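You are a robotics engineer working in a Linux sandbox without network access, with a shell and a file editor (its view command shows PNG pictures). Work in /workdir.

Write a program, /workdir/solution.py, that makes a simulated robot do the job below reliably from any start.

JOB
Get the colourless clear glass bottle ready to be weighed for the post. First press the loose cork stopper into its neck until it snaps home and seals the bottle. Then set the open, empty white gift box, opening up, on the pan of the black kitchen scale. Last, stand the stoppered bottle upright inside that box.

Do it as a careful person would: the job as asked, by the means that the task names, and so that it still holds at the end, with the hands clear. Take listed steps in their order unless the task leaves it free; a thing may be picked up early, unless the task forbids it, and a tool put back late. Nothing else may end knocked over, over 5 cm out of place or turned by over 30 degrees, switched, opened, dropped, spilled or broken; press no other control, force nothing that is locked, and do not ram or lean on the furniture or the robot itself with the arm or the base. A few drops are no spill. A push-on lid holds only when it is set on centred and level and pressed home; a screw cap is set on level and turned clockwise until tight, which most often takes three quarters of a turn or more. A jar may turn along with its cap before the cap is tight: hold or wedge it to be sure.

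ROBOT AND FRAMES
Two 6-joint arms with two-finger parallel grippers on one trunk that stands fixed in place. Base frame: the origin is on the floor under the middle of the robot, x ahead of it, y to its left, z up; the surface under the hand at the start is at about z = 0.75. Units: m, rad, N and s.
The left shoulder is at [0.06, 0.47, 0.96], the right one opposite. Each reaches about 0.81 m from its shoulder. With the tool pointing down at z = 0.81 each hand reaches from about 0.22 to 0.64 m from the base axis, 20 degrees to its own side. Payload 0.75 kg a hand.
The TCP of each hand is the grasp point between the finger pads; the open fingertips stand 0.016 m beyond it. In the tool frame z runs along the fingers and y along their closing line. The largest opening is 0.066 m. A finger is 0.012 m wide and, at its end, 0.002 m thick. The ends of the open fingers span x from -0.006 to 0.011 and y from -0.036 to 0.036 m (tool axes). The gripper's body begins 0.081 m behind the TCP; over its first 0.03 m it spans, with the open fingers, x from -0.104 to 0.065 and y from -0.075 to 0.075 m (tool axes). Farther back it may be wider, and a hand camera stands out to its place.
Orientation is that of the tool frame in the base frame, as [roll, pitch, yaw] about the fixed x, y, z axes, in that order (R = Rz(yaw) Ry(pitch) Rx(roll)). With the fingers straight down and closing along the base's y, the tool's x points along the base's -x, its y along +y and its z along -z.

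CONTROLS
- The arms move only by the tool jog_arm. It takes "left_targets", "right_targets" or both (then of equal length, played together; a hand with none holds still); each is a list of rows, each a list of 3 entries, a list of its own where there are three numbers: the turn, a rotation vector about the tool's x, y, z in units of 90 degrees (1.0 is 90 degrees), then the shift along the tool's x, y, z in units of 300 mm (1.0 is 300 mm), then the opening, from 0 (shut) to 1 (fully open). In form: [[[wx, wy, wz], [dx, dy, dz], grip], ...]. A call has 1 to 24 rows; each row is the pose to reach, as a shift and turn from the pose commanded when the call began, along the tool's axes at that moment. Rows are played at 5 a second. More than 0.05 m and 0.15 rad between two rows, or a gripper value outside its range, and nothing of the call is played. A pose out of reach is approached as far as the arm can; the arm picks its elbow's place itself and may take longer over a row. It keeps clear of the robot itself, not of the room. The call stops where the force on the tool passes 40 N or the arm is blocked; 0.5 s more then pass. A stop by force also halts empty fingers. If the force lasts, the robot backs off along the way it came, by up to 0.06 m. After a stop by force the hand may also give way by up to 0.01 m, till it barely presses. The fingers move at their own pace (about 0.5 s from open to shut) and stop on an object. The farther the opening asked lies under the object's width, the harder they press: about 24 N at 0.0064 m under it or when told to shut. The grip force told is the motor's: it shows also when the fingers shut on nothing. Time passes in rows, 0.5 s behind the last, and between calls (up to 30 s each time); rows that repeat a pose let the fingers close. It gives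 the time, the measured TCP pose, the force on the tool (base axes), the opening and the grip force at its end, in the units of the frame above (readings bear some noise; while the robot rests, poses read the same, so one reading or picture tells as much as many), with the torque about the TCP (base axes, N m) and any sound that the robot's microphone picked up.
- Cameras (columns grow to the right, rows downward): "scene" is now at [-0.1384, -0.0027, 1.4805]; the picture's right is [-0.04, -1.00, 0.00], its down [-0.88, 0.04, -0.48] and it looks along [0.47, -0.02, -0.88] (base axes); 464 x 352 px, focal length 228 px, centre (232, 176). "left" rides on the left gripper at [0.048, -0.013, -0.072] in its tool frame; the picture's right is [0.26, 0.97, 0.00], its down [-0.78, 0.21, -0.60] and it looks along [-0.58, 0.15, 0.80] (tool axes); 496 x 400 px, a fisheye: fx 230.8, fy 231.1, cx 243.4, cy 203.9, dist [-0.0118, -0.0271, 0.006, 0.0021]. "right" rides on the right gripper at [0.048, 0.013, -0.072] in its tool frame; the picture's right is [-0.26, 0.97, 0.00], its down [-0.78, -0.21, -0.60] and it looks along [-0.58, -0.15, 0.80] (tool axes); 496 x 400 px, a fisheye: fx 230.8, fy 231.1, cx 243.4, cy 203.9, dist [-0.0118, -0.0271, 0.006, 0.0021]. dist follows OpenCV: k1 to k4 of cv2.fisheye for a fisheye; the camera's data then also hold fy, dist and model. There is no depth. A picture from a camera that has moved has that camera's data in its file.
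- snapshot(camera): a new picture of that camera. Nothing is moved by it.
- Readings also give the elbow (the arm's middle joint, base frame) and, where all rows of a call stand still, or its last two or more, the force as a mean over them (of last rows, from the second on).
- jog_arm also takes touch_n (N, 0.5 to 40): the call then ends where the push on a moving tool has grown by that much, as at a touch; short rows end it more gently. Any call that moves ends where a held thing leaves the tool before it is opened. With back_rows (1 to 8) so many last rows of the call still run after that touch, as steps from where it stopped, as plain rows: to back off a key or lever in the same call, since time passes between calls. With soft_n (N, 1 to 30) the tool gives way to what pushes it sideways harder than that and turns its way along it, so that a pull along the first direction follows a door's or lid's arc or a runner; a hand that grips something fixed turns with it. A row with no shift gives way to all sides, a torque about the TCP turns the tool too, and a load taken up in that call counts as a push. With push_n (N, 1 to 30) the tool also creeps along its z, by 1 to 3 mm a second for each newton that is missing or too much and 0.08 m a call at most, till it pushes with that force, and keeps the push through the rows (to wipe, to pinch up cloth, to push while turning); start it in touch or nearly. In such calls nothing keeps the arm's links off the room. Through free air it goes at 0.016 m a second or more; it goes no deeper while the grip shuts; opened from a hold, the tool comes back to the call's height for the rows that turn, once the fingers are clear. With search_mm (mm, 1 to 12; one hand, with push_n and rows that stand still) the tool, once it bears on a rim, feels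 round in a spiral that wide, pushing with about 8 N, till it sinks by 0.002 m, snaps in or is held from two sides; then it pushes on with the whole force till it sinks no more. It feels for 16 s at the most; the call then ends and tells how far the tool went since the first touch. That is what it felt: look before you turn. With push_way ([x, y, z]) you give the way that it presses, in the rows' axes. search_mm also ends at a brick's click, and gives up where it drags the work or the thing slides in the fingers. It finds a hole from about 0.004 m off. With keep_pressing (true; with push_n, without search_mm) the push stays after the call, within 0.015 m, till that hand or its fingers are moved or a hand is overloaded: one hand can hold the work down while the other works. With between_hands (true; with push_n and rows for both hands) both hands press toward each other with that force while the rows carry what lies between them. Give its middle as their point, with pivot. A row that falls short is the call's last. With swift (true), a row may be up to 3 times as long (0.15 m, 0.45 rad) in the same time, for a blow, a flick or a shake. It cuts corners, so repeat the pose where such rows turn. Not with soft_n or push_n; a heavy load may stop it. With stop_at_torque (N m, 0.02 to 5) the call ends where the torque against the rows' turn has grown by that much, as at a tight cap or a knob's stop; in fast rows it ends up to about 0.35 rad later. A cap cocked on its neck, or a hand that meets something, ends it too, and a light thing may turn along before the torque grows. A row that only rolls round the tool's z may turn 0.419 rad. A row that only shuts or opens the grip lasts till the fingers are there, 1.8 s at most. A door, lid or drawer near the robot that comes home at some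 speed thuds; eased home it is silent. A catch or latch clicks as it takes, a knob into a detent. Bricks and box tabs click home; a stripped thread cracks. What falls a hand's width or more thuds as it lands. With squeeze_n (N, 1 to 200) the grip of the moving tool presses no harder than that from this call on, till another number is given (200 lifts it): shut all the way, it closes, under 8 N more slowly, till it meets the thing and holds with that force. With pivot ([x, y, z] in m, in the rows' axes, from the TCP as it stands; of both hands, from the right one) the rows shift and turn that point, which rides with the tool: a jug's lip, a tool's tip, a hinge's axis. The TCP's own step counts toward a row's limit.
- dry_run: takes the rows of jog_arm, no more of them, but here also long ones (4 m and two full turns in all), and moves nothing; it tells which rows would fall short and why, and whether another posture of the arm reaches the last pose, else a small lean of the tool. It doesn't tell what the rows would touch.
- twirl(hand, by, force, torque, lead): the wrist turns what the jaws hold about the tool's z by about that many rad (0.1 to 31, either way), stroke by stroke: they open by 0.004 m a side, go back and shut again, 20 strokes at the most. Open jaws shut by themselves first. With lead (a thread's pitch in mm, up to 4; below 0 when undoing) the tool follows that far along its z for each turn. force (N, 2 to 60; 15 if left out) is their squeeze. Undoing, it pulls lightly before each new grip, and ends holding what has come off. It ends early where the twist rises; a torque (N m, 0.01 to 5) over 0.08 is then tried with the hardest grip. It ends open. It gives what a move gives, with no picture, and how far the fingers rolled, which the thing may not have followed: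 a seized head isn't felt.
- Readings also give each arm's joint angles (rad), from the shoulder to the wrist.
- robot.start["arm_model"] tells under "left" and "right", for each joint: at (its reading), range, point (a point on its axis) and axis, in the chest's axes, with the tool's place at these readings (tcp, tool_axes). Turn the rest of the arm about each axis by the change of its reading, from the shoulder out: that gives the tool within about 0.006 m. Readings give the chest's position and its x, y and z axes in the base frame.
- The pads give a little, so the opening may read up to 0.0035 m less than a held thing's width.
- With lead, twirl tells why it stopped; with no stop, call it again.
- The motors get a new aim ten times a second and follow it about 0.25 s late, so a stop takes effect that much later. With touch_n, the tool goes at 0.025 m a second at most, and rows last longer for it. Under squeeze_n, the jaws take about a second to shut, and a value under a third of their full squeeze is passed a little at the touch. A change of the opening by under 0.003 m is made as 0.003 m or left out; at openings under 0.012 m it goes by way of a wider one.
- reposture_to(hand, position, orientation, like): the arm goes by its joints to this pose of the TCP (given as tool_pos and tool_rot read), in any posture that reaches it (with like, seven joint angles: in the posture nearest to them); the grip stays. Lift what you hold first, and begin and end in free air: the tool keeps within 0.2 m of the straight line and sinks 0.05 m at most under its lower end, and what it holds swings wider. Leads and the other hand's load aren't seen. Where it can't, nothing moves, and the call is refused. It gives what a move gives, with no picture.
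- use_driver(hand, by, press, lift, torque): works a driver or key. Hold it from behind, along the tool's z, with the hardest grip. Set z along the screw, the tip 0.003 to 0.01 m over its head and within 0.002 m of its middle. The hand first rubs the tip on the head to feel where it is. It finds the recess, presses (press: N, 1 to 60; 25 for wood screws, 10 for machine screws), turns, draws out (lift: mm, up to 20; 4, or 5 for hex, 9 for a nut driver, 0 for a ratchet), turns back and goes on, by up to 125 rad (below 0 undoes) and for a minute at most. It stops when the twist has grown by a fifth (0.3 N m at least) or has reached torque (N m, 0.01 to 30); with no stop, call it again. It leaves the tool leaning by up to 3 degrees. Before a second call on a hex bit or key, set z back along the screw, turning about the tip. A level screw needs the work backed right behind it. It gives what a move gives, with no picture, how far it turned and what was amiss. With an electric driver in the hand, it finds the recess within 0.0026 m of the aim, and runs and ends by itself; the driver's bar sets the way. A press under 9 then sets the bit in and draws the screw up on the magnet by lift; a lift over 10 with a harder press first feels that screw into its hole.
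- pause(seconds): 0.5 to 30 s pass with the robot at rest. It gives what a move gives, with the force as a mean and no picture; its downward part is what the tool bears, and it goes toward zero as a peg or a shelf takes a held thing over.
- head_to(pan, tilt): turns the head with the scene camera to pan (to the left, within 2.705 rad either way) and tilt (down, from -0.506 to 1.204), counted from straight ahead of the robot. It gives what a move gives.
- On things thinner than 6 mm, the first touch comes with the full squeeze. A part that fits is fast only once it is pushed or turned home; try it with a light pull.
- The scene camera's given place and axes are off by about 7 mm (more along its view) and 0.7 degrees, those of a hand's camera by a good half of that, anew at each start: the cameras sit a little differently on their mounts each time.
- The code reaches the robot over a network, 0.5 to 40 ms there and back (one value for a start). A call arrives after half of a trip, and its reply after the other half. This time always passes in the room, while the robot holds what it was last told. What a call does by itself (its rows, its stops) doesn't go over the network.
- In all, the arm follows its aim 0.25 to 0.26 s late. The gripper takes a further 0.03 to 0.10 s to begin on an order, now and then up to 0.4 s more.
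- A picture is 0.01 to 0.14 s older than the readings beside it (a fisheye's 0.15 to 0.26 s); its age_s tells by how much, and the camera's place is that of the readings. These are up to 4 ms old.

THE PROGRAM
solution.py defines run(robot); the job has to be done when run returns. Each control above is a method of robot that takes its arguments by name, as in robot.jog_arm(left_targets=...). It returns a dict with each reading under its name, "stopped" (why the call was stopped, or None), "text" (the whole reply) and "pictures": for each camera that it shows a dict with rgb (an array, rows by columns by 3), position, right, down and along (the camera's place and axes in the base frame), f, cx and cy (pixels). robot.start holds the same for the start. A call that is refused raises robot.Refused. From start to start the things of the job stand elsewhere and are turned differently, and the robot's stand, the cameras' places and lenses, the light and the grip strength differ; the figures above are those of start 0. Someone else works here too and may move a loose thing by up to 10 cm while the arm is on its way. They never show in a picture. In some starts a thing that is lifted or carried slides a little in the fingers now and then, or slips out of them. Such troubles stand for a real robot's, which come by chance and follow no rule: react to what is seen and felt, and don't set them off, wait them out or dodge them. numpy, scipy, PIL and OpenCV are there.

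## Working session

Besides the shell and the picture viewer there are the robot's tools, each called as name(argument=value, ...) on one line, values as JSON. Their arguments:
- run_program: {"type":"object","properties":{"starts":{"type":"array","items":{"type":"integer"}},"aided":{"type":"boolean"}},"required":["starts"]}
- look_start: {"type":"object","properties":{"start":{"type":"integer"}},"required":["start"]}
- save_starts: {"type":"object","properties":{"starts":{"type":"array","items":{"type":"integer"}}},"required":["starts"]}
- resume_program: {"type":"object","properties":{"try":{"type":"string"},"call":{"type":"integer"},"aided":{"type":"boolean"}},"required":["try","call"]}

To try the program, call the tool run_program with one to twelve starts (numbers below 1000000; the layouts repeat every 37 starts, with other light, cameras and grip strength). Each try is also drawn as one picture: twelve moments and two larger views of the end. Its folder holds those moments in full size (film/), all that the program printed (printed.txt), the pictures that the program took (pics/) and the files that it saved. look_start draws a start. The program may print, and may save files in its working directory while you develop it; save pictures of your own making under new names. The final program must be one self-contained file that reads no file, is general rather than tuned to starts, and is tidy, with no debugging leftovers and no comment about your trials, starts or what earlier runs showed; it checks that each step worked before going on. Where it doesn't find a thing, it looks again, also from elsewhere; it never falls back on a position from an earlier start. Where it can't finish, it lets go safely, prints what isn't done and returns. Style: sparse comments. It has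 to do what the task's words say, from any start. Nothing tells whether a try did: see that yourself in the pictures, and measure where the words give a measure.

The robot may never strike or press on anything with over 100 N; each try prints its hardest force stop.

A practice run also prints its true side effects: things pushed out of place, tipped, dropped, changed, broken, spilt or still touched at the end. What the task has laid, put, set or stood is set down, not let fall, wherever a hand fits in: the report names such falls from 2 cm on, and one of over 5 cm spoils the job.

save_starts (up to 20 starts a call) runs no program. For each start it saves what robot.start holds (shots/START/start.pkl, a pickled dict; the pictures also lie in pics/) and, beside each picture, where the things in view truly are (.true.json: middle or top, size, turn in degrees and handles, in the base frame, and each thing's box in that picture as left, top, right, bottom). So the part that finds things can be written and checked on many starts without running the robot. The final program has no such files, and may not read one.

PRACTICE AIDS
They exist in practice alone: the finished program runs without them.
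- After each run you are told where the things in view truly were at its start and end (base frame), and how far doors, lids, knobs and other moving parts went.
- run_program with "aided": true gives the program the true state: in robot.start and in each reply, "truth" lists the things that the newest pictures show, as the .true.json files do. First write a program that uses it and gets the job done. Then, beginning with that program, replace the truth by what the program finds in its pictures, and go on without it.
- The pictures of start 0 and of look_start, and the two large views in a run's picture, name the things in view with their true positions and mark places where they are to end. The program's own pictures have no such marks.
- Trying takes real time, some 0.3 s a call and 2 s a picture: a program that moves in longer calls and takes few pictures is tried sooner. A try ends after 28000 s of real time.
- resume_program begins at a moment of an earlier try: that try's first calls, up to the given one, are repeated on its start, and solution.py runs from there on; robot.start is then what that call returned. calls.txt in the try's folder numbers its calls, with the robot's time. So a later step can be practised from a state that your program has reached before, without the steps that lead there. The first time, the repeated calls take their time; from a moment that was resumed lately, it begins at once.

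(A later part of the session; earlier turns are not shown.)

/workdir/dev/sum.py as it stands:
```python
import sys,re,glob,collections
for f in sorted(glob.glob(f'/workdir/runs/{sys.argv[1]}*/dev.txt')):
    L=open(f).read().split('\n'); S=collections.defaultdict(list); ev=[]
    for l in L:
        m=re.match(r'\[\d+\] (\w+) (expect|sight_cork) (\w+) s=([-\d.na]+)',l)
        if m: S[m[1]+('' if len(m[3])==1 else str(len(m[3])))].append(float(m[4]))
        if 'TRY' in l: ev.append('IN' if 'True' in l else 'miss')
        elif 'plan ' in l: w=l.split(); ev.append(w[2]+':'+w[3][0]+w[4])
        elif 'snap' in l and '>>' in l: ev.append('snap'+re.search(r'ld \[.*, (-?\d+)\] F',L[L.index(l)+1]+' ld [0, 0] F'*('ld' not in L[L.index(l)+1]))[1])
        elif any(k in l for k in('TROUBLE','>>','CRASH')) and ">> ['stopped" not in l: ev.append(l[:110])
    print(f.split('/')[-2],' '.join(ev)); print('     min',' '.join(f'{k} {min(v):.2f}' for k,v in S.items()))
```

```bash
cd /workdir && python3 dev/sum.py 012
```

```text
012_start0 cork:l44 miss miss miss miss IN press:l0 snap-11 box:r10 bottle:l50
     min cork 0.84 bottle2 0.57 neck 0.75 collar 0.89 corked 0.71 box 1.33 box3 0.99 scale3 0.69 box2 1.09 bottle3 0.63
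012_start10 cork:l35 IN press:l10 snap-28 box:l30 box:r40 relay:l30 box:r20 bottle:r50
     min cork 0.81 bottle2 0.73 neck 0.69 collar 1.02 corked 0.71 box 1.15 box3 0.75 scale3 0.81 box2 1.07 bottle3 0.48
012_start15 cork:l20 miss IN press:l0 snap-16 box:l30 bottle:r40
     min cork 0.83 bottle2 0.66 neck 0.68 collar 0.98 corked 0.61 box 1.27 box3 0.91 scale3 0.93 box2 1.03 bottle3 0.45
012_start25 cork:l35 IN press:l0 snap0 [135] TROUBLE stopped in row 1 (left hand): the force on the tool passed its limit at 44 N (the readings are f [136] >> ['stops so far: 1, the hardest at 44 N'] None [137] >> ['stops so far: 1, the hardest at 44 N'] None [138] >> ['stops so far: 1, the hardest at 44 N'] None [139] >> ['stops so far: 1, the hardest at 44 N'] None [140] >> ['stops so far: 1, the hardest at 44 N'] None [141] >> ['stops so far: 1, the hardest at 44 N'] None box:l50 [142] >> ['stops so far: 1, the hardest at 44 N'] None [143] >> ['stops so far: 1, the hardest at 44 N'] None [148] >> ['stops so far: 1, the hardest at 44 N'] None [151] >> ['stops so far: 1, the hardest at 44 N'] None [152] >> ['stops so far: 1, the hardest at 44 N'] None [153] >> ['stops so far: 1, the hardest at 44 N'] None [154] >> ['stops so far: 1, the hardest at 44 N'] None [155] >> ['stops so far: 1, the hardest at 44 N'] None [160] >> ['stops so far: 1, the hardest at 44 N'] None [164] >> ['stops so far: 1, the hardest at 44 N'] None [165] >> ['stops so far: 1, the hardest at 44 N'] None [166] >> ['stops so far: 1, the hardest at 44 N'] None [167] >> ['stops so far: 1, the hardest at 44 N'] None [168] >> ['stops so far: 1, the hardest at 44 N'] None [169] >> ['stops so far: 1, the hardest at 44 N'] None [174] >> ['stops so far: 1, the hardest at 44 N'] None [175] >> ['stops so far: 1, the hardest at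 44 N'] None [176] >> ['stops so far: 1, the hardest at 44 N'] None [177] >> ['stops so far: 1, the hardest at 44 N'] None [178] >> ['stops so far: 1, the hardest at 44 N'] None [179] >> ['stops so far: 1, the hardest at 44 N'] None [180] >> ['stops so far: 1, the hardest at 44 N'] None [181] >> ['stops so far: 1, the hardest at 44 N'] None [182] >> ['stops so far: 1, the hardest at 44 N'] None [187] >> ['stops so far: 1, the hardest at 44 N'] None [188] >> ['stops so far: 1, the hardest at 44 N'] None bottle:l40 [189] >> ['stops so far: 1, the hardest at 44 N'] None [192] >> ['stops so far: 1, the hardest at 44 N'] None [195] >> ['stops so far: 1, the hardest at 44 N'] None [196] >> ['stops so far: 1, the hardest at 44 N'] None [199] >> ['stops so far: 1, the hardest at 44 N'] None [200] >> ['stops so far: 1, the hardest at 44 N'] None [201] >> ['stops so far: 1, the hardest at 44 N'] None [202] >> ['stops so far: 1, the hardest at 44 N'] None [203] >> ['stops so far: 1, the hardest at 44 N'] None [204] >> ['stops so far: 2, the hardest at 44 N', 'stopped (left hand): the force on the tool passed its limit [207] >> ['stops so far: 3, the hardest at 44 N', 'stopped in row 2 (left hand): the force on the tool passed  [207] TROUBLE stopped in row 2 (left hand): the force on the tool passed its limit at 40 N (the readings are f [208] >> ['stops so far: 3, the hardest at 44 N'] None [209] >> ['stops so far: 4, the hardest at 44 N', 'stopped in row 2 (left hand): the force on the tool passed  [209] TROUBLE stopped in row 2 (left hand): the force on the tool passed its limit at 40 N (the readings are f [210] >> ['stops so far: 4, the hardest at 44 N'] None [211] >> ['stops so far: 4, the hardest at 44 N'] None [212] >> ['stops so far: 4, the hardest at 44 N'] None [213] >> ['stops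 so far: 5, the hardest at 44 N', 'stopped in row 3 (left hand): the force on the tool passed  [213] TROUBLE stopped in row 3 (left hand): the force on the tool passed its limit at 40 N (the readings are f [214] >> ['stops so far: 5, the hardest at 44 N'] None [215] >> ['stops so far: 5, the hardest at 44 N'] None [216] >> ['stops so far: 6, the hardest at 44 N', 'stopped in row 2 (left hand): the force on the tool passed  [216] TROUBLE stopped in row 2 (left hand): the force on the tool passed its limit at 40 N (the readings are f [217] >> ['stops so far: 7, the hardest at 44 N', 'stopped in row 1 (left hand): the force on the tool passed  [217] TROUBLE stopped in row 1 (left hand): the force on the tool passed its limit at 40 N (the readings are f [218] >> ['stops so far: 7, the hardest at 44 N'] None [219] >> ['stops so far: 7, the hardest at 44 N'] None [220] >> ['stops so far: 7, the hardest at 44 N'] None [221] >> ['stops so far: 8, the hardest at 44 N', 'stopped in row 3 (left hand): the force on the tool passed  [221] TROUBLE stopped in row 3 (left hand): the force on the tool passed its limit at 40 N (the readings are f [222] >> ['stops so far: 8, the hardest at 44 N'] None [223] >> ['stops so far: 8, the hardest at 44 N'] None [224] >> ['stops so far: 9, the hardest at 44 N', 'stopped in row 2 (left hand): the force on the tool passed  [224] TROUBLE stopped in row 2 (left hand): the force on the tool passed its limit at 40 N (the readings are f [225] >> ['stops so far: 10, the hardest at 44 N', 'stopped in row 1 (left hand): the force on the tool passed [225] TROUBLE stopped in row 1 (left hand): the force on the tool passed its limit at 40 N (the readings are f [226] >> ['stops so far: 11, the hardest at 44 N', 'stopped in row 1 (left hand): the force on the tool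 passed [226] TROUBLE stopped in row 1 (left hand): the force on the tool passed its limit at 40 N (the readings are f [227] >> ['stops so far: 12, the hardest at 44 N', 'stopped in row 1 (left hand): the force on the tool passed [227] TROUBLE stopped in row 1 (left hand): the force on the tool passed its limit at 40 N (the readings are f [228] >> ['stops so far: 12, the hardest at 44 N'] None [229] >> ['stops so far: 13, the hardest at 44 N', 'stopped in row 1 (left hand): the force on the tool passed [229] TROUBLE stopped in row 1 (left hand): the force on the tool passed its limit at 40 N (the readings are f [230] >> ['stops so far: 13, the hardest at 44 N'] None [231] >> ['stops so far: 14, the hardest at 44 N', 'stopped in row 1 (left hand): the force on the tool passed [231] TROUBLE stopped in row 1 (left hand): the force on the tool passed its limit at 40 N (the readings are f [232] >> ['stops so far: 14, the hardest at 44 N'] None [233] >> ['stops so far: 14, the hardest at 44 N'] None [234] >> ['stops so far: 15, the hardest at 44 N', 'stopped in row 4 (left hand): the force on the tool passed [234] TROUBLE stopped in row 4 (left hand): the force on the tool passed its limit at 40 N (the readings are f [235] >> ['stops so far: 15, the hardest at 44 N'] None [236] >> ['stops so far: 15, the hardest at 44 N'] None [237] >> ['stops so far: 15, the hardest at 44 N'] None [238] >> ['stops so far: 16, the hardest at 44 N', 'stopped in row 3 (left hand): the force on the tool passed [238] TROUBLE stopped in row 3 (left hand): the force on the tool passed its limit at 40 N (the readings are f [239] >> ['stops so far: 16, the hardest at 44 N'] None [240] >> ['stops so far: 16, the hardest at 44 N'] None [241] >> ['stops so far: 16, the hardest at 44 N'] None [242] >> ['stops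 so far: 17, the hardest at 44 N', 'stopped in row 2 (left hand): the force on the tool passed [242] TROUBLE stopped in row 2 (left hand): the force on the tool passed its limit at 40 N (the readings are f [243] >> ['stops so far: 18, the hardest at 44 N', 'stopped in row 1 (left hand): the force on the tool passed [243] TROUBLE stopped in row 1 (left hand): the force on the tool passed its limit at 40 N (the readings are f
     min cork 0.90 bottle2 0.57 neck 0.76 collar 0.95 corked 0.51 box 1.09 box3 0.78 scale3 0.99 box2 0.97
012_start29 cork:l44 miss miss IN press:l0 snap-13 box:l30 box:r40 relay:l30 [167] TROUBLE the box is not where it was box:l50 box:r40 relay:l50 box:r40 bottle:l50
     min cork 0.85 bottle2 0.65 neck 0.71 collar 1.00 corked 0.60 box 0.29 box3 0.65 scale3 0.82 box2 1.07 bottle3 0.47
012_start36 cork:l41 IN press:l20 snap-18 box:r40 [140] TROUBLE the box is not where it was box:r30 bottle:r50
     min cork 0.95 bottle2 0.58 neck 0.87 collar 1.02 corked 0.62 box 0.21 box3 0.70 scale3 0.80 box2 0.97 bottle3 0.47
012_start4 cork:l47 miss miss IN press:l0 snap-18 box:r40 [179] TROUBLE the box is not where it was box:l0 box:r20 relay:l0 box:r20 bottle:r40 [337] TROUBLE the bottle is not where it was bottle:r40
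     min cork 0.84 bottle2 0.62 neck 0.66 collar 0.85 corked 0.25 box 0.18 box3 0.77 scale3 0.64 box2 1.00 bottle3 0.58
012_start6 cork:l41 miss miss miss miss miss miss IN press:l0 snap-26 box:r30 bottle:l50 [346] >> ['stops so far: 1, the hardest at 40 N', 'stopped in row 2 (left hand): the force on the tool passed  [346] TROUBLE stopped in row 2 (left hand): the force on the tool passed its limit at 40 N (the readings are f [347] >> ['stops so far: 1, the hardest at 40 N'] None [348] >> ['stops so far: 1, the hardest at 40 N'] None [349] >> ['stops so far: 1, the hardest at 40 N'] None [350] >> ['stops so far: 2, the hardest at 40 N', 'stopped in row 2 (left hand): the force on the tool passed  [350] TROUBLE stopped in row 2 (left hand): the force on the tool passed its limit at 40 N (the readings are f [351] >> ['stops so far: 2, the hardest at 40 N'] None [352] >> ['stops so far: 2, the hardest at 40 N'] None [353] >> ['stops so far: 2, the hardest at 40 N'] None [354] >> ['stops so far: 3, the hardest at 40 N', 'stopped in row 3 (left hand): the force on the tool passed  [354] TROUBLE stopped in row 3 (left hand): the force on the tool passed its limit at 40 N (the readings are f [355] >> ['stops so far: 4, the hardest at 40 N', 'stopped in row 1 (left hand): the force on the tool passed  [355] TROUBLE stopped in row 1 (left hand): the force on the tool passed its limit at 40 N (the readings are f [356] >> ['stops so far: 5, the hardest at 40 N', 'stopped in row 1 (left hand): the force on the tool passed  [356] TROUBLE stopped in row 1 (left hand): the force on the tool passed its limit at 40 N (the readings are f [357] >> ['stops so far: 6, the hardest at 40 N', 'stopped in row 1 (left hand): the force on the tool passed  [357] TROUBLE stopped in row 1 (left hand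): the force on the tool passed its limit at 40 N (the readings are f [358] >> ['stops so far: 6, the hardest at 40 N'] None [359] >> ['stops so far: 6, the hardest at 40 N'] None [360] >> ['stops so far: 6, the hardest at 40 N'] None [361] >> ['stops so far: 7, the hardest at 40 N', 'stopped in row 3 (left hand): the force on the tool passed  [361] TROUBLE stopped in row 3 (left hand): the force on the tool passed its limit at 40 N (the readings are f [362] >> ['stops so far: 7, the hardest at 40 N'] None [363] >> ['stops so far: 7, the hardest at 40 N'] None [364] >> ['stops so far: 8, the hardest at 40 N', 'stopped in row 3 (left hand): the force on the tool passed  [364] TROUBLE stopped in row 3 (left hand): the force on the tool passed its limit at 40 N (the readings are f [365] >> ['stops so far: 9, the hardest at 40 N', 'stopped in row 1 (left hand): the force on the tool passed  [365] TROUBLE stopped in row 1 (left hand): the force on the tool passed its limit at 40 N (the readings are f [366] >> ['stops so far: 10, the hardest at 40 N', 'stopped in row 1 (left hand): the force on the tool passed [366] TROUBLE stopped in row 1 (left hand): the force on the tool passed its limit at 40 N (the readings are f [367] >> ['stops so far: 11, the hardest at 40 N', 'stopped in row 1 (left hand): the force on the tool passed [367] TROUBLE stopped in row 1 (left hand): the force on the tool passed its limit at 40 N (the readings are f [368] >> ['stops so far: 12, the hardest at 40 N', 'stopped in row 1 (left hand): the force on the tool passed [368] TROUBLE stopped in row 1 (left hand): the force on the tool passed its limit at 40 N (the readings are f [369] >> ['stops so far: 12, the hardest at 40 N'] None [370] >> ['stops so far: 13, the hardest at 40 N', 'stopped in row 1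 (left hand): the force on the tool passed [370] TROUBLE stopped in row 1 (left hand): the force on the tool passed its limit at 40 N (the readings are f [371] >> ['stops so far: 13, the hardest at 40 N'] None [372] >> ['stops so far: 13, the hardest at 40 N'] None [373] >> ['stops so far: 13, the hardest at 40 N'] None [374] >> ['stops so far: 14, the hardest at 40 N', 'stopped in row 3 (left hand): the force on the tool passed [374] TROUBLE stopped in row 3 (left hand): the force on the tool passed its limit at 40 N (the readings are f [375] >> ['stops so far: 15, the hardest at 40 N', 'stopped in row 1 (left hand): the force on the tool passed [375] TROUBLE stopped in row 1 (left hand): the force on the tool passed its limit at 40 N (the readings are f [376] >> ['stops so far: 15, the hardest at 40 N'] None [377] >> ['stops so far: 15, the hardest at 40 N'] None [378] >> ['stops so far: 15, the hardest at 40 N'] None [379] >> ['stops so far: 15, the hardest at 40 N'] None [380] >> ['stops so far: 16, the hardest at 40 N', 'stopped in row 3 (left hand): the force on the tool passed [380] TROUBLE stopped in row 3 (left hand): the force on the tool passed its limit at 40 N (the readings are f
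     min cork 0.87 bottle2 0.60 neck 0.83 collar 0.73 corked 0.75 box 1.18 box3 0.79 scale3 0.96 box2 0.95
```

```bash
cd /workdir && wc -l src/* && cat dev/wrap.py dev/sum.py dev/build.sh dev/ed.py
```

```text
  164 src/10_geometry.py
  168 src/20_views.py
  214 src/30_things.py
  254 src/40_motion.py
  128 src/50_plans.py
  314 src/60_job.py
 1242 total


import pickle, traceback, time, sys
NAMES={'cork':'clear gift bottle stopper','bottle':'clear gift bottle','box':'gift box','scale':'kitchen scale'}
class Proxy:
    def __init__(s,robot):
        s.r=robot; s.start=robot.start; s.Refused=robot.Refused; s.log=[('start',{},robot.start)]; s.f=open('dev.txt','w'); s.T={}; s.note(robot.start)
    def note(s,o):
        for t in o.get('truth',[]): s.T[t['name']+('_top' if 'top' in t else '')]=t
    def say(s,*a): print(f'[{len(s.log)-1}]',*[np.round(x,4).tolist() if isinstance(x,(np.ndarray,float,np.floating)) else x for x in a],file=s.f,flush=True)
    def __getattr__(s,name):
        def f(**k):
            o=getattr(s.r,name)(**k); s.log.append((name,k,o)); s.note(o)
            ex=[l for l in o['text'].split('\n') if not l.startswith(('left_','right_','chest','head ','clock','taken')) and 'joints allow' not in l]
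            if (ex and name!='pause') or 'heard' in o['text'] or o['stopped']: s.say('>>',ex,o['stopped'])
            return o
        return f
_run=run
def run(robot):
    D=Proxy(robot); G=globals()
    def after(owner,name,show):
        f=G[name] if owner is None else getattr(owner,name)
        def g(*a,**k):
            r=f(*a,**k); show(r,*a); return r
        if owner is None: G[name]=g
        else: setattr(owner,name,g)
    def before(name):
        f=getattr(Job,name)
        def g(*a,**k):
            D.say('==',name,round(D.log[-1][2].get('clock',0))); return f(*a,**k)
        setattr(Job,name,g)
    def cal(r,*a): pickle.dump(r[0].__dict__,open('cal.pkl','wb')); D.say('calibrated',r[1])
    def fitted(r,outline,pose,views):
        who=sys._getframe(2).f_code.co_name
        if who=='best_fit': return
        n=outline.__name__[:-8]; t=D.T.get(NAMES.get(n,NAMES['bottle']),{})
        D.say(n,who,''.join(v.camera[0] for v in views),'s=%.2f'%r[1],r[0][:3,3],'d',np.round((r[0]-pose)[:3,3]*1e3,1),'%.0f'%np.degrees(gap(r[0],pose)[1]),t.get('centre',''),t.get('tilt',''))
    after(None,'calibrate',cal); after(None,'fit',fitted)
    for n in 'scale box bottle cork'.split(): after(None,'find_'+n,lambda r,*a,n=n:D.say('found',n,None if r is None else r[:3,3],None if r is None else round(np.degrees(np.arccos(min(1,r[2,2])))),D.T.get(NAMES[n],{}).get('centre','')))
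    for n in 'cork press box relay bottle'.split(): after(None,'plan_'+n,lambda r,*a,n=n:r and D.say('plan',n,r[0],round(np.degrees(r[1] if n=='press' else np.arccos(min(1,-r[1][2,2]))))))
    def st(n):
        def show(r,rig,h,*a):
            if n!='bend' or sys._getframe(2).f_code.co_name not in('settle','lower'): D.say(n,h[0],rig.tool(h)[:3,3],'ld',np.round((rig.commanded[h]-rig.read_pose(h))[:3,3]*1e3).astype(int),'F',np.round(rig.reading[h+'_contact_force']).astype(int),rig.width(h),'' if r is None else r)
        return show
    for n in 'grip settle sink bend reach'.split(): after(Rig,n,st(n))
    def sc(r,j,v):
        c=j.rig.tool(j.hand)@j.cork_in_hand; t=D.T.get(NAMES['cork']); b=D.T.get(NAMES['bottle'])
        D.say('held',np.round(j.cork_in_hand[:3,3]*1e3,1),np.round(np.degrees(np.arcsin(-j.cork_in_hand[:2,2]))),'tip',np.round((c[:3,3]-j.mouth())*1e3,1),'mid',np.round((c[:3,3]+.0144*c[:3,2]-j.mouth())*1e3,1),*(['true',np.round((np.subtract(t['centre'],b['centre'])-.1384*Z)*1e3),t['tilt']] if t else []))
    after(Job,'sight_cork',sc)
    after(Job,'try_neck',lambda r,*a:D.say('TRY',r))
    for n in 'look_around withdraw put_back pick_cork insert_cork press_cork move_box move_bottle inspect'.split(): before(n)
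    Trouble.__init__=lambda s,*a:D.say('TROUBLE',*a)
    try: _run(D)
    except Exception: traceback.print_exc(); D.say('CRASH',traceback.format_exc())
    finally: pickle.dump(D.log,open('log.pkl','wb'))
import sys,re,glob,collections
for f in sorted(glob.glob(f'/workdir/runs/{sys.argv[1]}*/dev.txt')):
    L=open(f).read().split('\n'); S=collections.defaultdict(list); ev=[]
    for l in L:
        m=re.match(r'\[\d+\] (\w+) (expect|sight_cork) (\w+) s=([-\d.na]+)',l)
        if m: S[m[1]+('' if len(m[3])==1 else str(len(m[3])))].append(float(m[4]))
        if 'TRY' in l: ev.append('IN' if 'True' in l else 'miss')
        elif 'plan ' in l: w=l.split(); ev.append(w[2]+':'+w[3][0]+w[4])
        elif 'snap' in l and '>>' in l: ev.append('snap'+re.search(r'ld \[.*, (-?\d+)\] F',L[L.index(l)+1]+' ld [0, 0] F'*('ld' not in L[L.index(l)+1]))[1])
        elif any(k in l for k in('TROUBLE','>>','CRASH')) and ">> ['stopped" not in l: ev.append(l[:110])
    print(f.split('/')[-2],' '.join(ev)); print('     min',' '.join(f'{k} {min(v):.2f}' for k,v in S.items()))
cd /workdir; if [ "$1" = final ]; then cat src/*.py > solution.py; else cat src/*.py dev/wrap.py > solution.py; fi; python3 -m pyflakes solution.py 2>/dev/null; python3 -c "import solution" && wc -l solution.py
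import os,re; os.chdir('/workdir')
def sub(f,a,b):
    s=open(f).read(); assert s.count(a)==1,(f,a,s.count(a)); open(f,'w').write(s.replace(a,b))
def redef(f,name,new):
    "replace a function or method (with its trailing blank lines kept)"
    s=open(f).read(); m=list(re.finditer(r'^( *)def '+name+r'\(.*\n(?:\n*\1 .*\n)+',s,re.M)); assert len(m)==1,(name,len(m))
    m=m[0]; rest=s[m.end():]
    open(f,'w').write(s[:m.start()]+(new.strip('\n')+'\n'+rest if new.strip() else rest.lstrip('\n')))
G,V,T,M,P,J=['src/'+n+'.py' for n in '10_geometry 20_views 30_things 40_motion 50_plans 60_job'.split()]
```

```bash
cd /workdir && cat src/10_geometry.py src/20_views.py
```

```text
"""Cork the clear bottle, set the gift box on the scale and stand the bottle in the box."""
import contextlib
import functools
import itertools

import cv2
import numpy as np
from scipy.optimize import least_squares
from scipy.spatial.transform import Rotation

TABLE = 0.75
HANDS = ("left", "right")
OTHER = {"left": "right", "right": "left"}
SIDE = {"left": 1, "right": -1}
SHOULDER = {hand: np.array([0.06, 0.47 * SIDE[hand], 0.96]) for hand in HANDS}
UPPER_ARM, FOREARM, HAND_LENGTH, ELBOW_KINK = 0.3058, 0.3, 0.2, 0.196
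JOINT_MIN = np.array([-2.9, -1.7, 0.55, -2.8, 0.2, -2.8])
JOINT_MAX = np.array([2.9, 1.1, 3.0, 2.8, 2.08, 2.8])
FULL_OPENING = 0.066
FINGERTIPS = np.array([[0.0085, -0.0337, 0.016], [0.0085, 0.0337, 0.016]])
STAND_FRONT, STAND_TOP = 0.17, 0.85
HOP, BOTTLE_SAG = np.array([0.014, -0.045, -0.02]), 0.018
ORIGIN, Z = np.zeros(3), np.array([0.0, 0.0, 1.0])

BOTTLE_WIDTH, BOTTLE_HEIGHT, SHOULDER_HEIGHT, NECK_GRIP_HEIGHT = 0.058, 0.277, 0.21, 0.247
BOX_WIDTH, BOX_HEIGHT, BOX_WALL, PINCH_OPENING, BOX_LIFT = 0.101, 0.052, 0.0035, 0.026, 0.045
CORK_HEIGHT, CORK_HEAD, HEAD_RADIUS, SHANK_RADIUS = 0.0288, 0.0111, 0.015, 0.0093
SCALE_SIZE, SCALE_HEIGHT, PAN_OFFSET = np.array([0.22, 0.17]), 0.018, 0.018
ANYTHING = [(0.4, 0.0, 0.6, TABLE + BOTTLE_HEIGHT + 0.02)]

FOUND, CELL = 0.4, 0.002
GRID = np.stack(np.meshgrid(np.arange(0.14, 0.76, CELL), np.arange(-0.42, 0.48, CELL), indexing="ij"), -1)

# x, y, z, heading, tilt and roll of the left hand, mirrored for the right; the last is the parking pose.
SURVEY = [(0.27, 0.28, 1.14, -50, 38, 0), (0.22, 0.10, 1.14, -30, 25, 0), (0.31, 0.17, 1.14, 5, 8, 0),
          (0.42, 0.06, 1.17, -60, 45, 130), (0.45, 0.16, 1.13, -25, 12, 0), (0.47, 0.22, 1.13, -110, 18, 0),
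          (0.40, 0.36, 1.13, -75, 28, 0)]


class Trouble(Exception):
    """A step did not work out."""


# Geometry. A pose is a 4x4 matrix in the base frame; most functions also take stacks of them.

def turn(vector):
    return Rotation.from_rotvec(vector).as_matrix()


def turn_vector(matrix):
    return Rotation.from_matrix(matrix).as_rotvec()


def turn_z(angle):
    matrix = np.zeros(np.shape(angle) + (3, 3))
    matrix[..., 0, 0] = matrix[..., 1, 1] = np.cos(angle)
    matrix[..., 0, 1], matrix[..., 1, 0], matrix[..., 2, 2] = -np.sin(angle), np.sin(angle), 1
    return matrix


def turn_y(angle):
    return turn_z(angle)[..., [1, 2, 0], :][..., [1, 2, 0]]


def make_pose(rotation, position):
    pose = np.zeros(np.broadcast_shapes(np.shape(rotation)[:-2], np.shape(position)[:-1]) + (4, 4))
    pose[..., :3, :3], pose[..., :3, 3], pose[..., 3, 3] = rotation, position, 1
    return pose


def shifted(pose, shift):
    return make_pose(pose[..., :3, :3], pose[..., :3, 3] + shift)


def backed(pose, distance):
    return shifted(pose, -distance * pose[..., :3, 2])


def transform(pose, points):
    return np.asarray(points) @ np.swapaxes(pose[..., :3, :3], -1, -2) + pose[..., None, :3, 3]


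def length(vectors):
    return np.linalg.norm(vectors, axis=-1)


def unit(vectors):
    return vectors / (length(vectors)[..., None] + 1e-12)


def combinations(*ranges):
    return np.array(np.meshgrid(*ranges, indexing="ij")).reshape(len(ranges), -1)


def elbow_of(hand, q):
    return SHOULDER[hand] + UPPER_ARM * (turn_z(q[..., 0]) @ turn_y(q[..., 1] + ELBOW_KINK))[..., 2]


def forward(hand, q):
    forearm = turn_z(q[..., 0]) @ turn_y(q[..., 1] + q[..., 2])
    tool = forearm @ turn_z(q[..., 3]) @ turn_y(q[..., 4]) @ turn_z(q[..., 5])
    return make_pose(tool, elbow_of(hand, q) + FOREARM * forearm[..., 2] + HAND_LENGTH * tool[..., 2])


def inverse(hand, pose):
    """Elbow-up joint angles for a tool pose; the arm is stretched out where it is too short."""
    wrist = backed(pose, HAND_LENGTH)[..., :3, 3] - SHOULDER[hand]
    reach = np.clip(length(wrist), 0.05, UPPER_ARM + FOREARM - 1e-6)
    swing = np.arctan2(wrist[..., 1], wrist[..., 0])
    rise = np.arccos((UPPER_ARM ** 2 + reach ** 2 - FOREARM ** 2) / (2 * UPPER_ARM * reach))
    shoulder = np.arccos(unit(wrist)[..., 2]) - rise - ELBOW_KINK
    elbow = np.arccos((reach ** 2 - UPPER_ARM ** 2 - FOREARM ** 2) / (2 * UPPER_ARM * FOREARM)) + ELBOW_KINK
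    rest = turn_y(-shoulder - elbow) @ turn_z(-swing) @ pose[..., :3, :3]
    return np.stack([swing, shoulder, elbow, np.arctan2(rest[..., 1, 2], rest[..., 0, 2]),
                     np.arccos(np.clip(rest[..., 2, 2], -1, 1)), np.arctan2(rest[..., 2, 1], -rest[..., 2, 0])], -1)


def hand_pose(point, heading, tilt, roll=0.0, depth=0.0):
    """The tool leaning toward a heading, with the point between its pads, this deep behind the TCP."""
    rotation = turn_z(heading) @ turn_y(np.pi - tilt) @ turn_z(roll)
    return make_pose(rotation, point - rotation @ [0.0025, 0, -depth])


def outward(hand, pose):
    return np.arctan2(pose[..., 1, 3] - SHOULDER[hand][1], pose[..., 0, 3] - SHOULDER[hand][0])


def extension(hand, pose):
    return length(pose[..., :2, 3] - SHOULDER[hand][:2])


def nodded(hand, pose, drop):
    """The joint angles that take the tool this much lower by the shoulder alone."""
    return inverse(hand, pose) + drop / extension(hand, pose) * np.eye(6)[1]


def yaw_of(pose):
    return np.arctan2(pose[..., 1, 0], pose[..., 0, 0])


def wrapped(angle, period=2 * np.pi):
    return (angle + period / 2) % period - period / 2


def gap(a, b):
    """Distance and angle between two poses."""
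    cosine = ((a * b)[..., :3, :3].sum((-1, -2)) - 1) / 2
    return length((a - b)[..., :3, 3]), np.arccos(np.clip(cosine, -1, 1))


def straight(a, b, step):
    distance, angle = gap(a, b)
    shares = np.linspace(0, 1, 2 + int(max(distance, 0.33 * angle) / step))[1:, None]
    twist = turn_vector(b[:3, :3] @ a[:3, :3].T)
    return list(make_pose(turn(shares * twist) @ a[:3, :3], a[:3, 3] + shares * (b - a)[:3, 3]))


def by_joints(hand, a, b, pace=1.0):
    for count in itertools.count(2):
        poses = forward(hand, np.linspace(a, b, count))
        if (np.max(gap(poses[1:], poses[:-1]), axis=1) / pace < [0.046, 0.14]).all():
            return list(poses[1:])


# Pictures and self-calibration.

class View:
    """One picture with its lens and the pose of its camera."""

    def __init__(self, camera, picture, tool=None):
        self.camera, self.tool, self.rgb = camera, tool, np.asarray(picture["rgb"])
        self.joints = None if tool is None else inverse(camera, tool)
        axes = np.array([picture["right"], picture["down"], picture["along"]], float).T
        self.pose = self.read_pose = make_pose(Rotation.from_matrix(axes).as_matrix(), picture["position"])
        self.focal = np.array([picture["f"], picture.get("fy", picture["f"])])
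        self.centre = np.array([picture["cx"], picture["cy"]]) - 0.5
        self.lens = np.r_[picture["dist"][::-1], 1.0] if picture.get("model") == "fisheye" else None
        self.free = np.uint8((length(self.pixels() - self.centre) < 0.485 * self.rgb.shape[1]) | (self.lens is None))

    def pixels(self):
        return np.dstack(np.indices(self.rgb.shape[:2])[::-1])

    def project(self, points):
        local = (points - self.pose[:3, 3]) @ self.pose[:3, :3]
        if self.lens is None:
            return local[..., :2] / np.maximum(local[..., 2:], 1e-3) * self.focal + self.centre
        angle = np.arctan2(np.hypot(local[..., 0], local[..., 1]), local[..., 2])
        radius = angle * np.polyval(self.lens, angle ** 2)
        return unit(local[..., :2]) * radius[..., None] * self.focal + self.centre

    def bearings(self, pixels):
        flat = (pixels - self.centre) / self.focal
        radius = np.linalg.norm(flat, axis=-1, keepdims=True)
        angle = np.arctan(radius)
        if self.lens is not None:
            for _ in range(8):
                angle = radius / np.polyval(self.lens, angle ** 2)
        return np.concatenate([unit(flat) * np.sin(angle), np.cos(angle)], -1)

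    def hide(self, centres, radii):
        rays = self.bearings(self.pixels()) @ self.pose[:3, :3].T
        towards = centres - self.pose[:3, 3]
        self.free = self.free * (rays @ towards.T < np.sqrt(np.abs(length(towards) ** 2 - radii ** 2))).all(2)

    def sees(self, points):
        return sample(cv2.erode(self.free, np.ones((5, 5), np.uint8)), self.project(points)) > 0

    def gradients(self):
        """Colour gradients, scaled by the contrast round about."""
        colour = cv2.GaussianBlur(cv2.cvtColor(self.rgb.astype(np.float32) / 255, cv2.COLOR_RGB2Lab), None, 0.7)
        down, right = np.gradient(colour * np.float32([1, 1.6, 1.2]), axis=(0, 1))
        contrast = np.sqrt(cv2.GaussianBlur((down ** 2 + right ** 2).sum(2), None, 3) + 6)[..., None]
        return right / contrast, down / contrast

    def edges(self, pixels, normals):
        """How clearly the picture has an edge with these normals at these pixels."""
        right, down = (sample(gradient, pixels, cv2.INTER_CUBIC) for gradient in self.gradients)
        x, y = normals[..., :1], normals[..., 1:]
        return length(right * x + down * y) - length(right * y - down * x)


def sample(image, pixels, method=cv2.INTER_LINEAR):
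    values = cv2.remap(image, np.float32(pixels).reshape(len(pixels), -1, 2), None, method)
    return values.reshape(pixels.shape[:-1] + image.shape[2:])


class Calibration:
    """Zero offsets of the joints, and mounting errors of the arms and the cameras."""

    SPREAD = np.array(2 * [[0.015, 0.01, 0.012, 0.04, 0.03, 0.04]]
                      + 2 * [[0.004, 0.004, 0.001, 0.004, 0.004, 0.004]]
                      + 2 * [[0.005, 0.005, 0.005, 0.003, 0.003, 0.004]]
                      + [[0.008, 0.008, 0.008, 0.005, 0.005, 0.007]])

    def __init__(self, values=np.zeros(42)):
        values = values.reshape(7, 6) * self.SPREAD
        errors = [make_pose(turn(row[:3]), row[3:]) for row in values[2:]]
        self.offsets = dict(zip(HANDS, values))
        self.bases = {hand: shifted(error, SHOULDER[hand] - error[:3, :3] @ SHOULDER[hand])
                      for hand, error in zip(HANDS, errors)}
        self.mounts = dict(zip(HANDS + ("scene",), errors[2:]))

    def correction(self, hand, q):
        true, read = forward(hand, np.array([q + self.offsets[hand], q]))
        return self.bases[hand] @ true @ np.linalg.inv(read)

    def camera_pose(self, view):
        pose = view.read_pose @ self.mounts[view.camera]
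        return pose if view.camera == "scene" else self.correction(view.camera, view.joints) @ pose

    def as_read(self, hand, pose):
        return forward(hand, inverse(hand, np.linalg.inv(self.bases[hand]) @ pose) - self.offsets[hand])


def find_fingers(views):
    """What stays dark in all pictures of a hand camera: the mask of the rest, and the fingertips' bearings."""
    red = np.sort([view.rgb[..., 0] for view in views], axis=0)[-2].astype(np.float32)
    limit = 0.5 * (np.percentile(red[150:300, 60:440], 20) + np.median(red[40:120, 150:350]))
    free = cv2.morphologyEx((red > limit).astype(np.uint8), cv2.MORPH_OPEN, np.ones((11, 11), np.uint8))
    tips = []
    for tip, expected in zip(FINGERTIPS, views[0].project(transform(views[0].tool, FINGERTIPS))):
        corner = np.round(expected).astype(int) - 30
        patch = cv2.resize(red[corner[1]:, corner[0]:][:60, :60], None, fx=4, fy=4, interpolation=cv2.INTER_CUBIC)
        _, labels, stats, _ = cv2.connectedComponentsWithStats((patch < limit).astype(np.uint8))
        pixels = np.argwhere(labels == 1 + stats[1:, cv2.CC_STAT_AREA].argmax())[:, ::-1]
        end = pixels[np.argmin(pixels @ [0.4 * np.sign(tip[1]), 1])]
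        tips.append(views[0].bearings(corner + (end + 0.5) / 4 - 0.5))
    return free, np.array(tips)


def features(view):
    grey = cv2.resize(cv2.cvtColor(view.rgb, cv2.COLOR_RGB2GRAY), None, fx=2, fy=2, interpolation=cv2.INTER_CUBIC)
    mask = cv2.resize(cv2.erode(view.free, np.ones((9, 9), np.uint8)), None, fx=2, fy=2)
    points, descriptors = cv2.SIFT_create(2000, contrastThreshold=0.015).detectAndCompute(grey, mask)
    fine = np.array([point.size < 20 for point in points])
    pixels = np.array([point.pt for point in points]) / 2 - 0.375
    return view.bearings(pixels[fine]), np.sqrt(descriptors / descriptors.sum(1, keepdims=True))[fine]


def match_features(views):
    """For each match the two views' numbers and the two bearings."""
    found = [features(view) for view in views]
    pairs, bearings = [], []
    for i, j in itertools.combinations(range(len(views)), 2):
        likeness = found[i][1] @ found[j][1].T
        rows, partner = np.arange(len(likeness)), likeness.argmax(1)
        best = likeness[rows, partner]
        mutual = likeness.max(0)[partner] <= best
        likeness[rows, partner] = 0
        good = mutual & (1 - best < 0.55 * (1 - likeness.max(1)))
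        pairs += [(i, j)] * good.sum()
        bearings.append(np.stack([found[i][0][good], found[j][0][partner[good]]], 1))
    return np.array(pairs), np.concatenate(bearings)


def calibrate(views, tips):
    """Fit the calibration so that matched rays meet, the table is level and the fingertips are where seen."""
    pairs, bearings = match_features(views)
    on_tool = {view.camera: np.linalg.inv(view.tool) @ view.read_pose for view in views if view.camera in HANDS}

    def meeting(calibration, chosen):
        poses = np.array([calibration.camera_pose(view) for view in views])[pairs[chosen]]
        a, b = np.einsum("nkij,nkj->kni", poses[:, :, :3, :3], bearings[chosen])
        base = poses[:, 1, :3, 3] - poses[:, 0, :3, 3]
        normal, across_a, across_b = np.cross(a, b), np.cross(base, a), np.cross(base, b)
        miss = (base * normal).sum(1) / np.sqrt((across_a ** 2 + across_b ** 2).sum(1) + 1e-12)
        parallax = np.linalg.norm(normal, axis=1) + 1e-9
        depth = (across_b * normal).sum(1) / parallax ** 2
        return miss, poses[:, 0, 2, 3] + depth * a[:, 2] - TABLE, parallax, depth

    def residuals(values, chosen, on_table, noise):
        calibration = Calibration(values)
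        miss, height, parallax, depth = meeting(calibration, chosen)
        fingers = [unit(transform(np.linalg.inv(on_tool[hand] @ calibration.mounts[hand]), FINGERTIPS)) - tips[hand]
                   for hand in HANDS]
        errors = np.r_[miss, 0.3 * (height * parallax / depth)[on_table]] / noise
        return np.r_[0.3 * np.sign(errors) * np.sqrt(np.log1p(errors ** 2)), np.ravel(fingers) / 0.002, values]

    values = np.zeros(42)
    for noise in (0.03, 0.008, 0.003, 0.002, 0.002):
        miss, height, parallax, depth = meeting(Calibration(values), slice(None))
        chosen = (np.abs(miss) < 4 * noise) & (depth > 0.1)
        level = np.inf
        if noise < 0.003:
            levels = np.arange(-0.008, 0.008, 0.0005)
            level = max(levels, key=lambda z: np.sum(chosen & (parallax > 0.25) & (np.abs(height - z) < 0.001)))
        on_table = ((np.abs(height - level) < 0.0015) & (parallax > 0.25))[chosen]
        values = least_squares(residuals, values, args=(chosen, on_table, noise), max_nfev=8).x
    return Calibration(values), chosen.mean()
```

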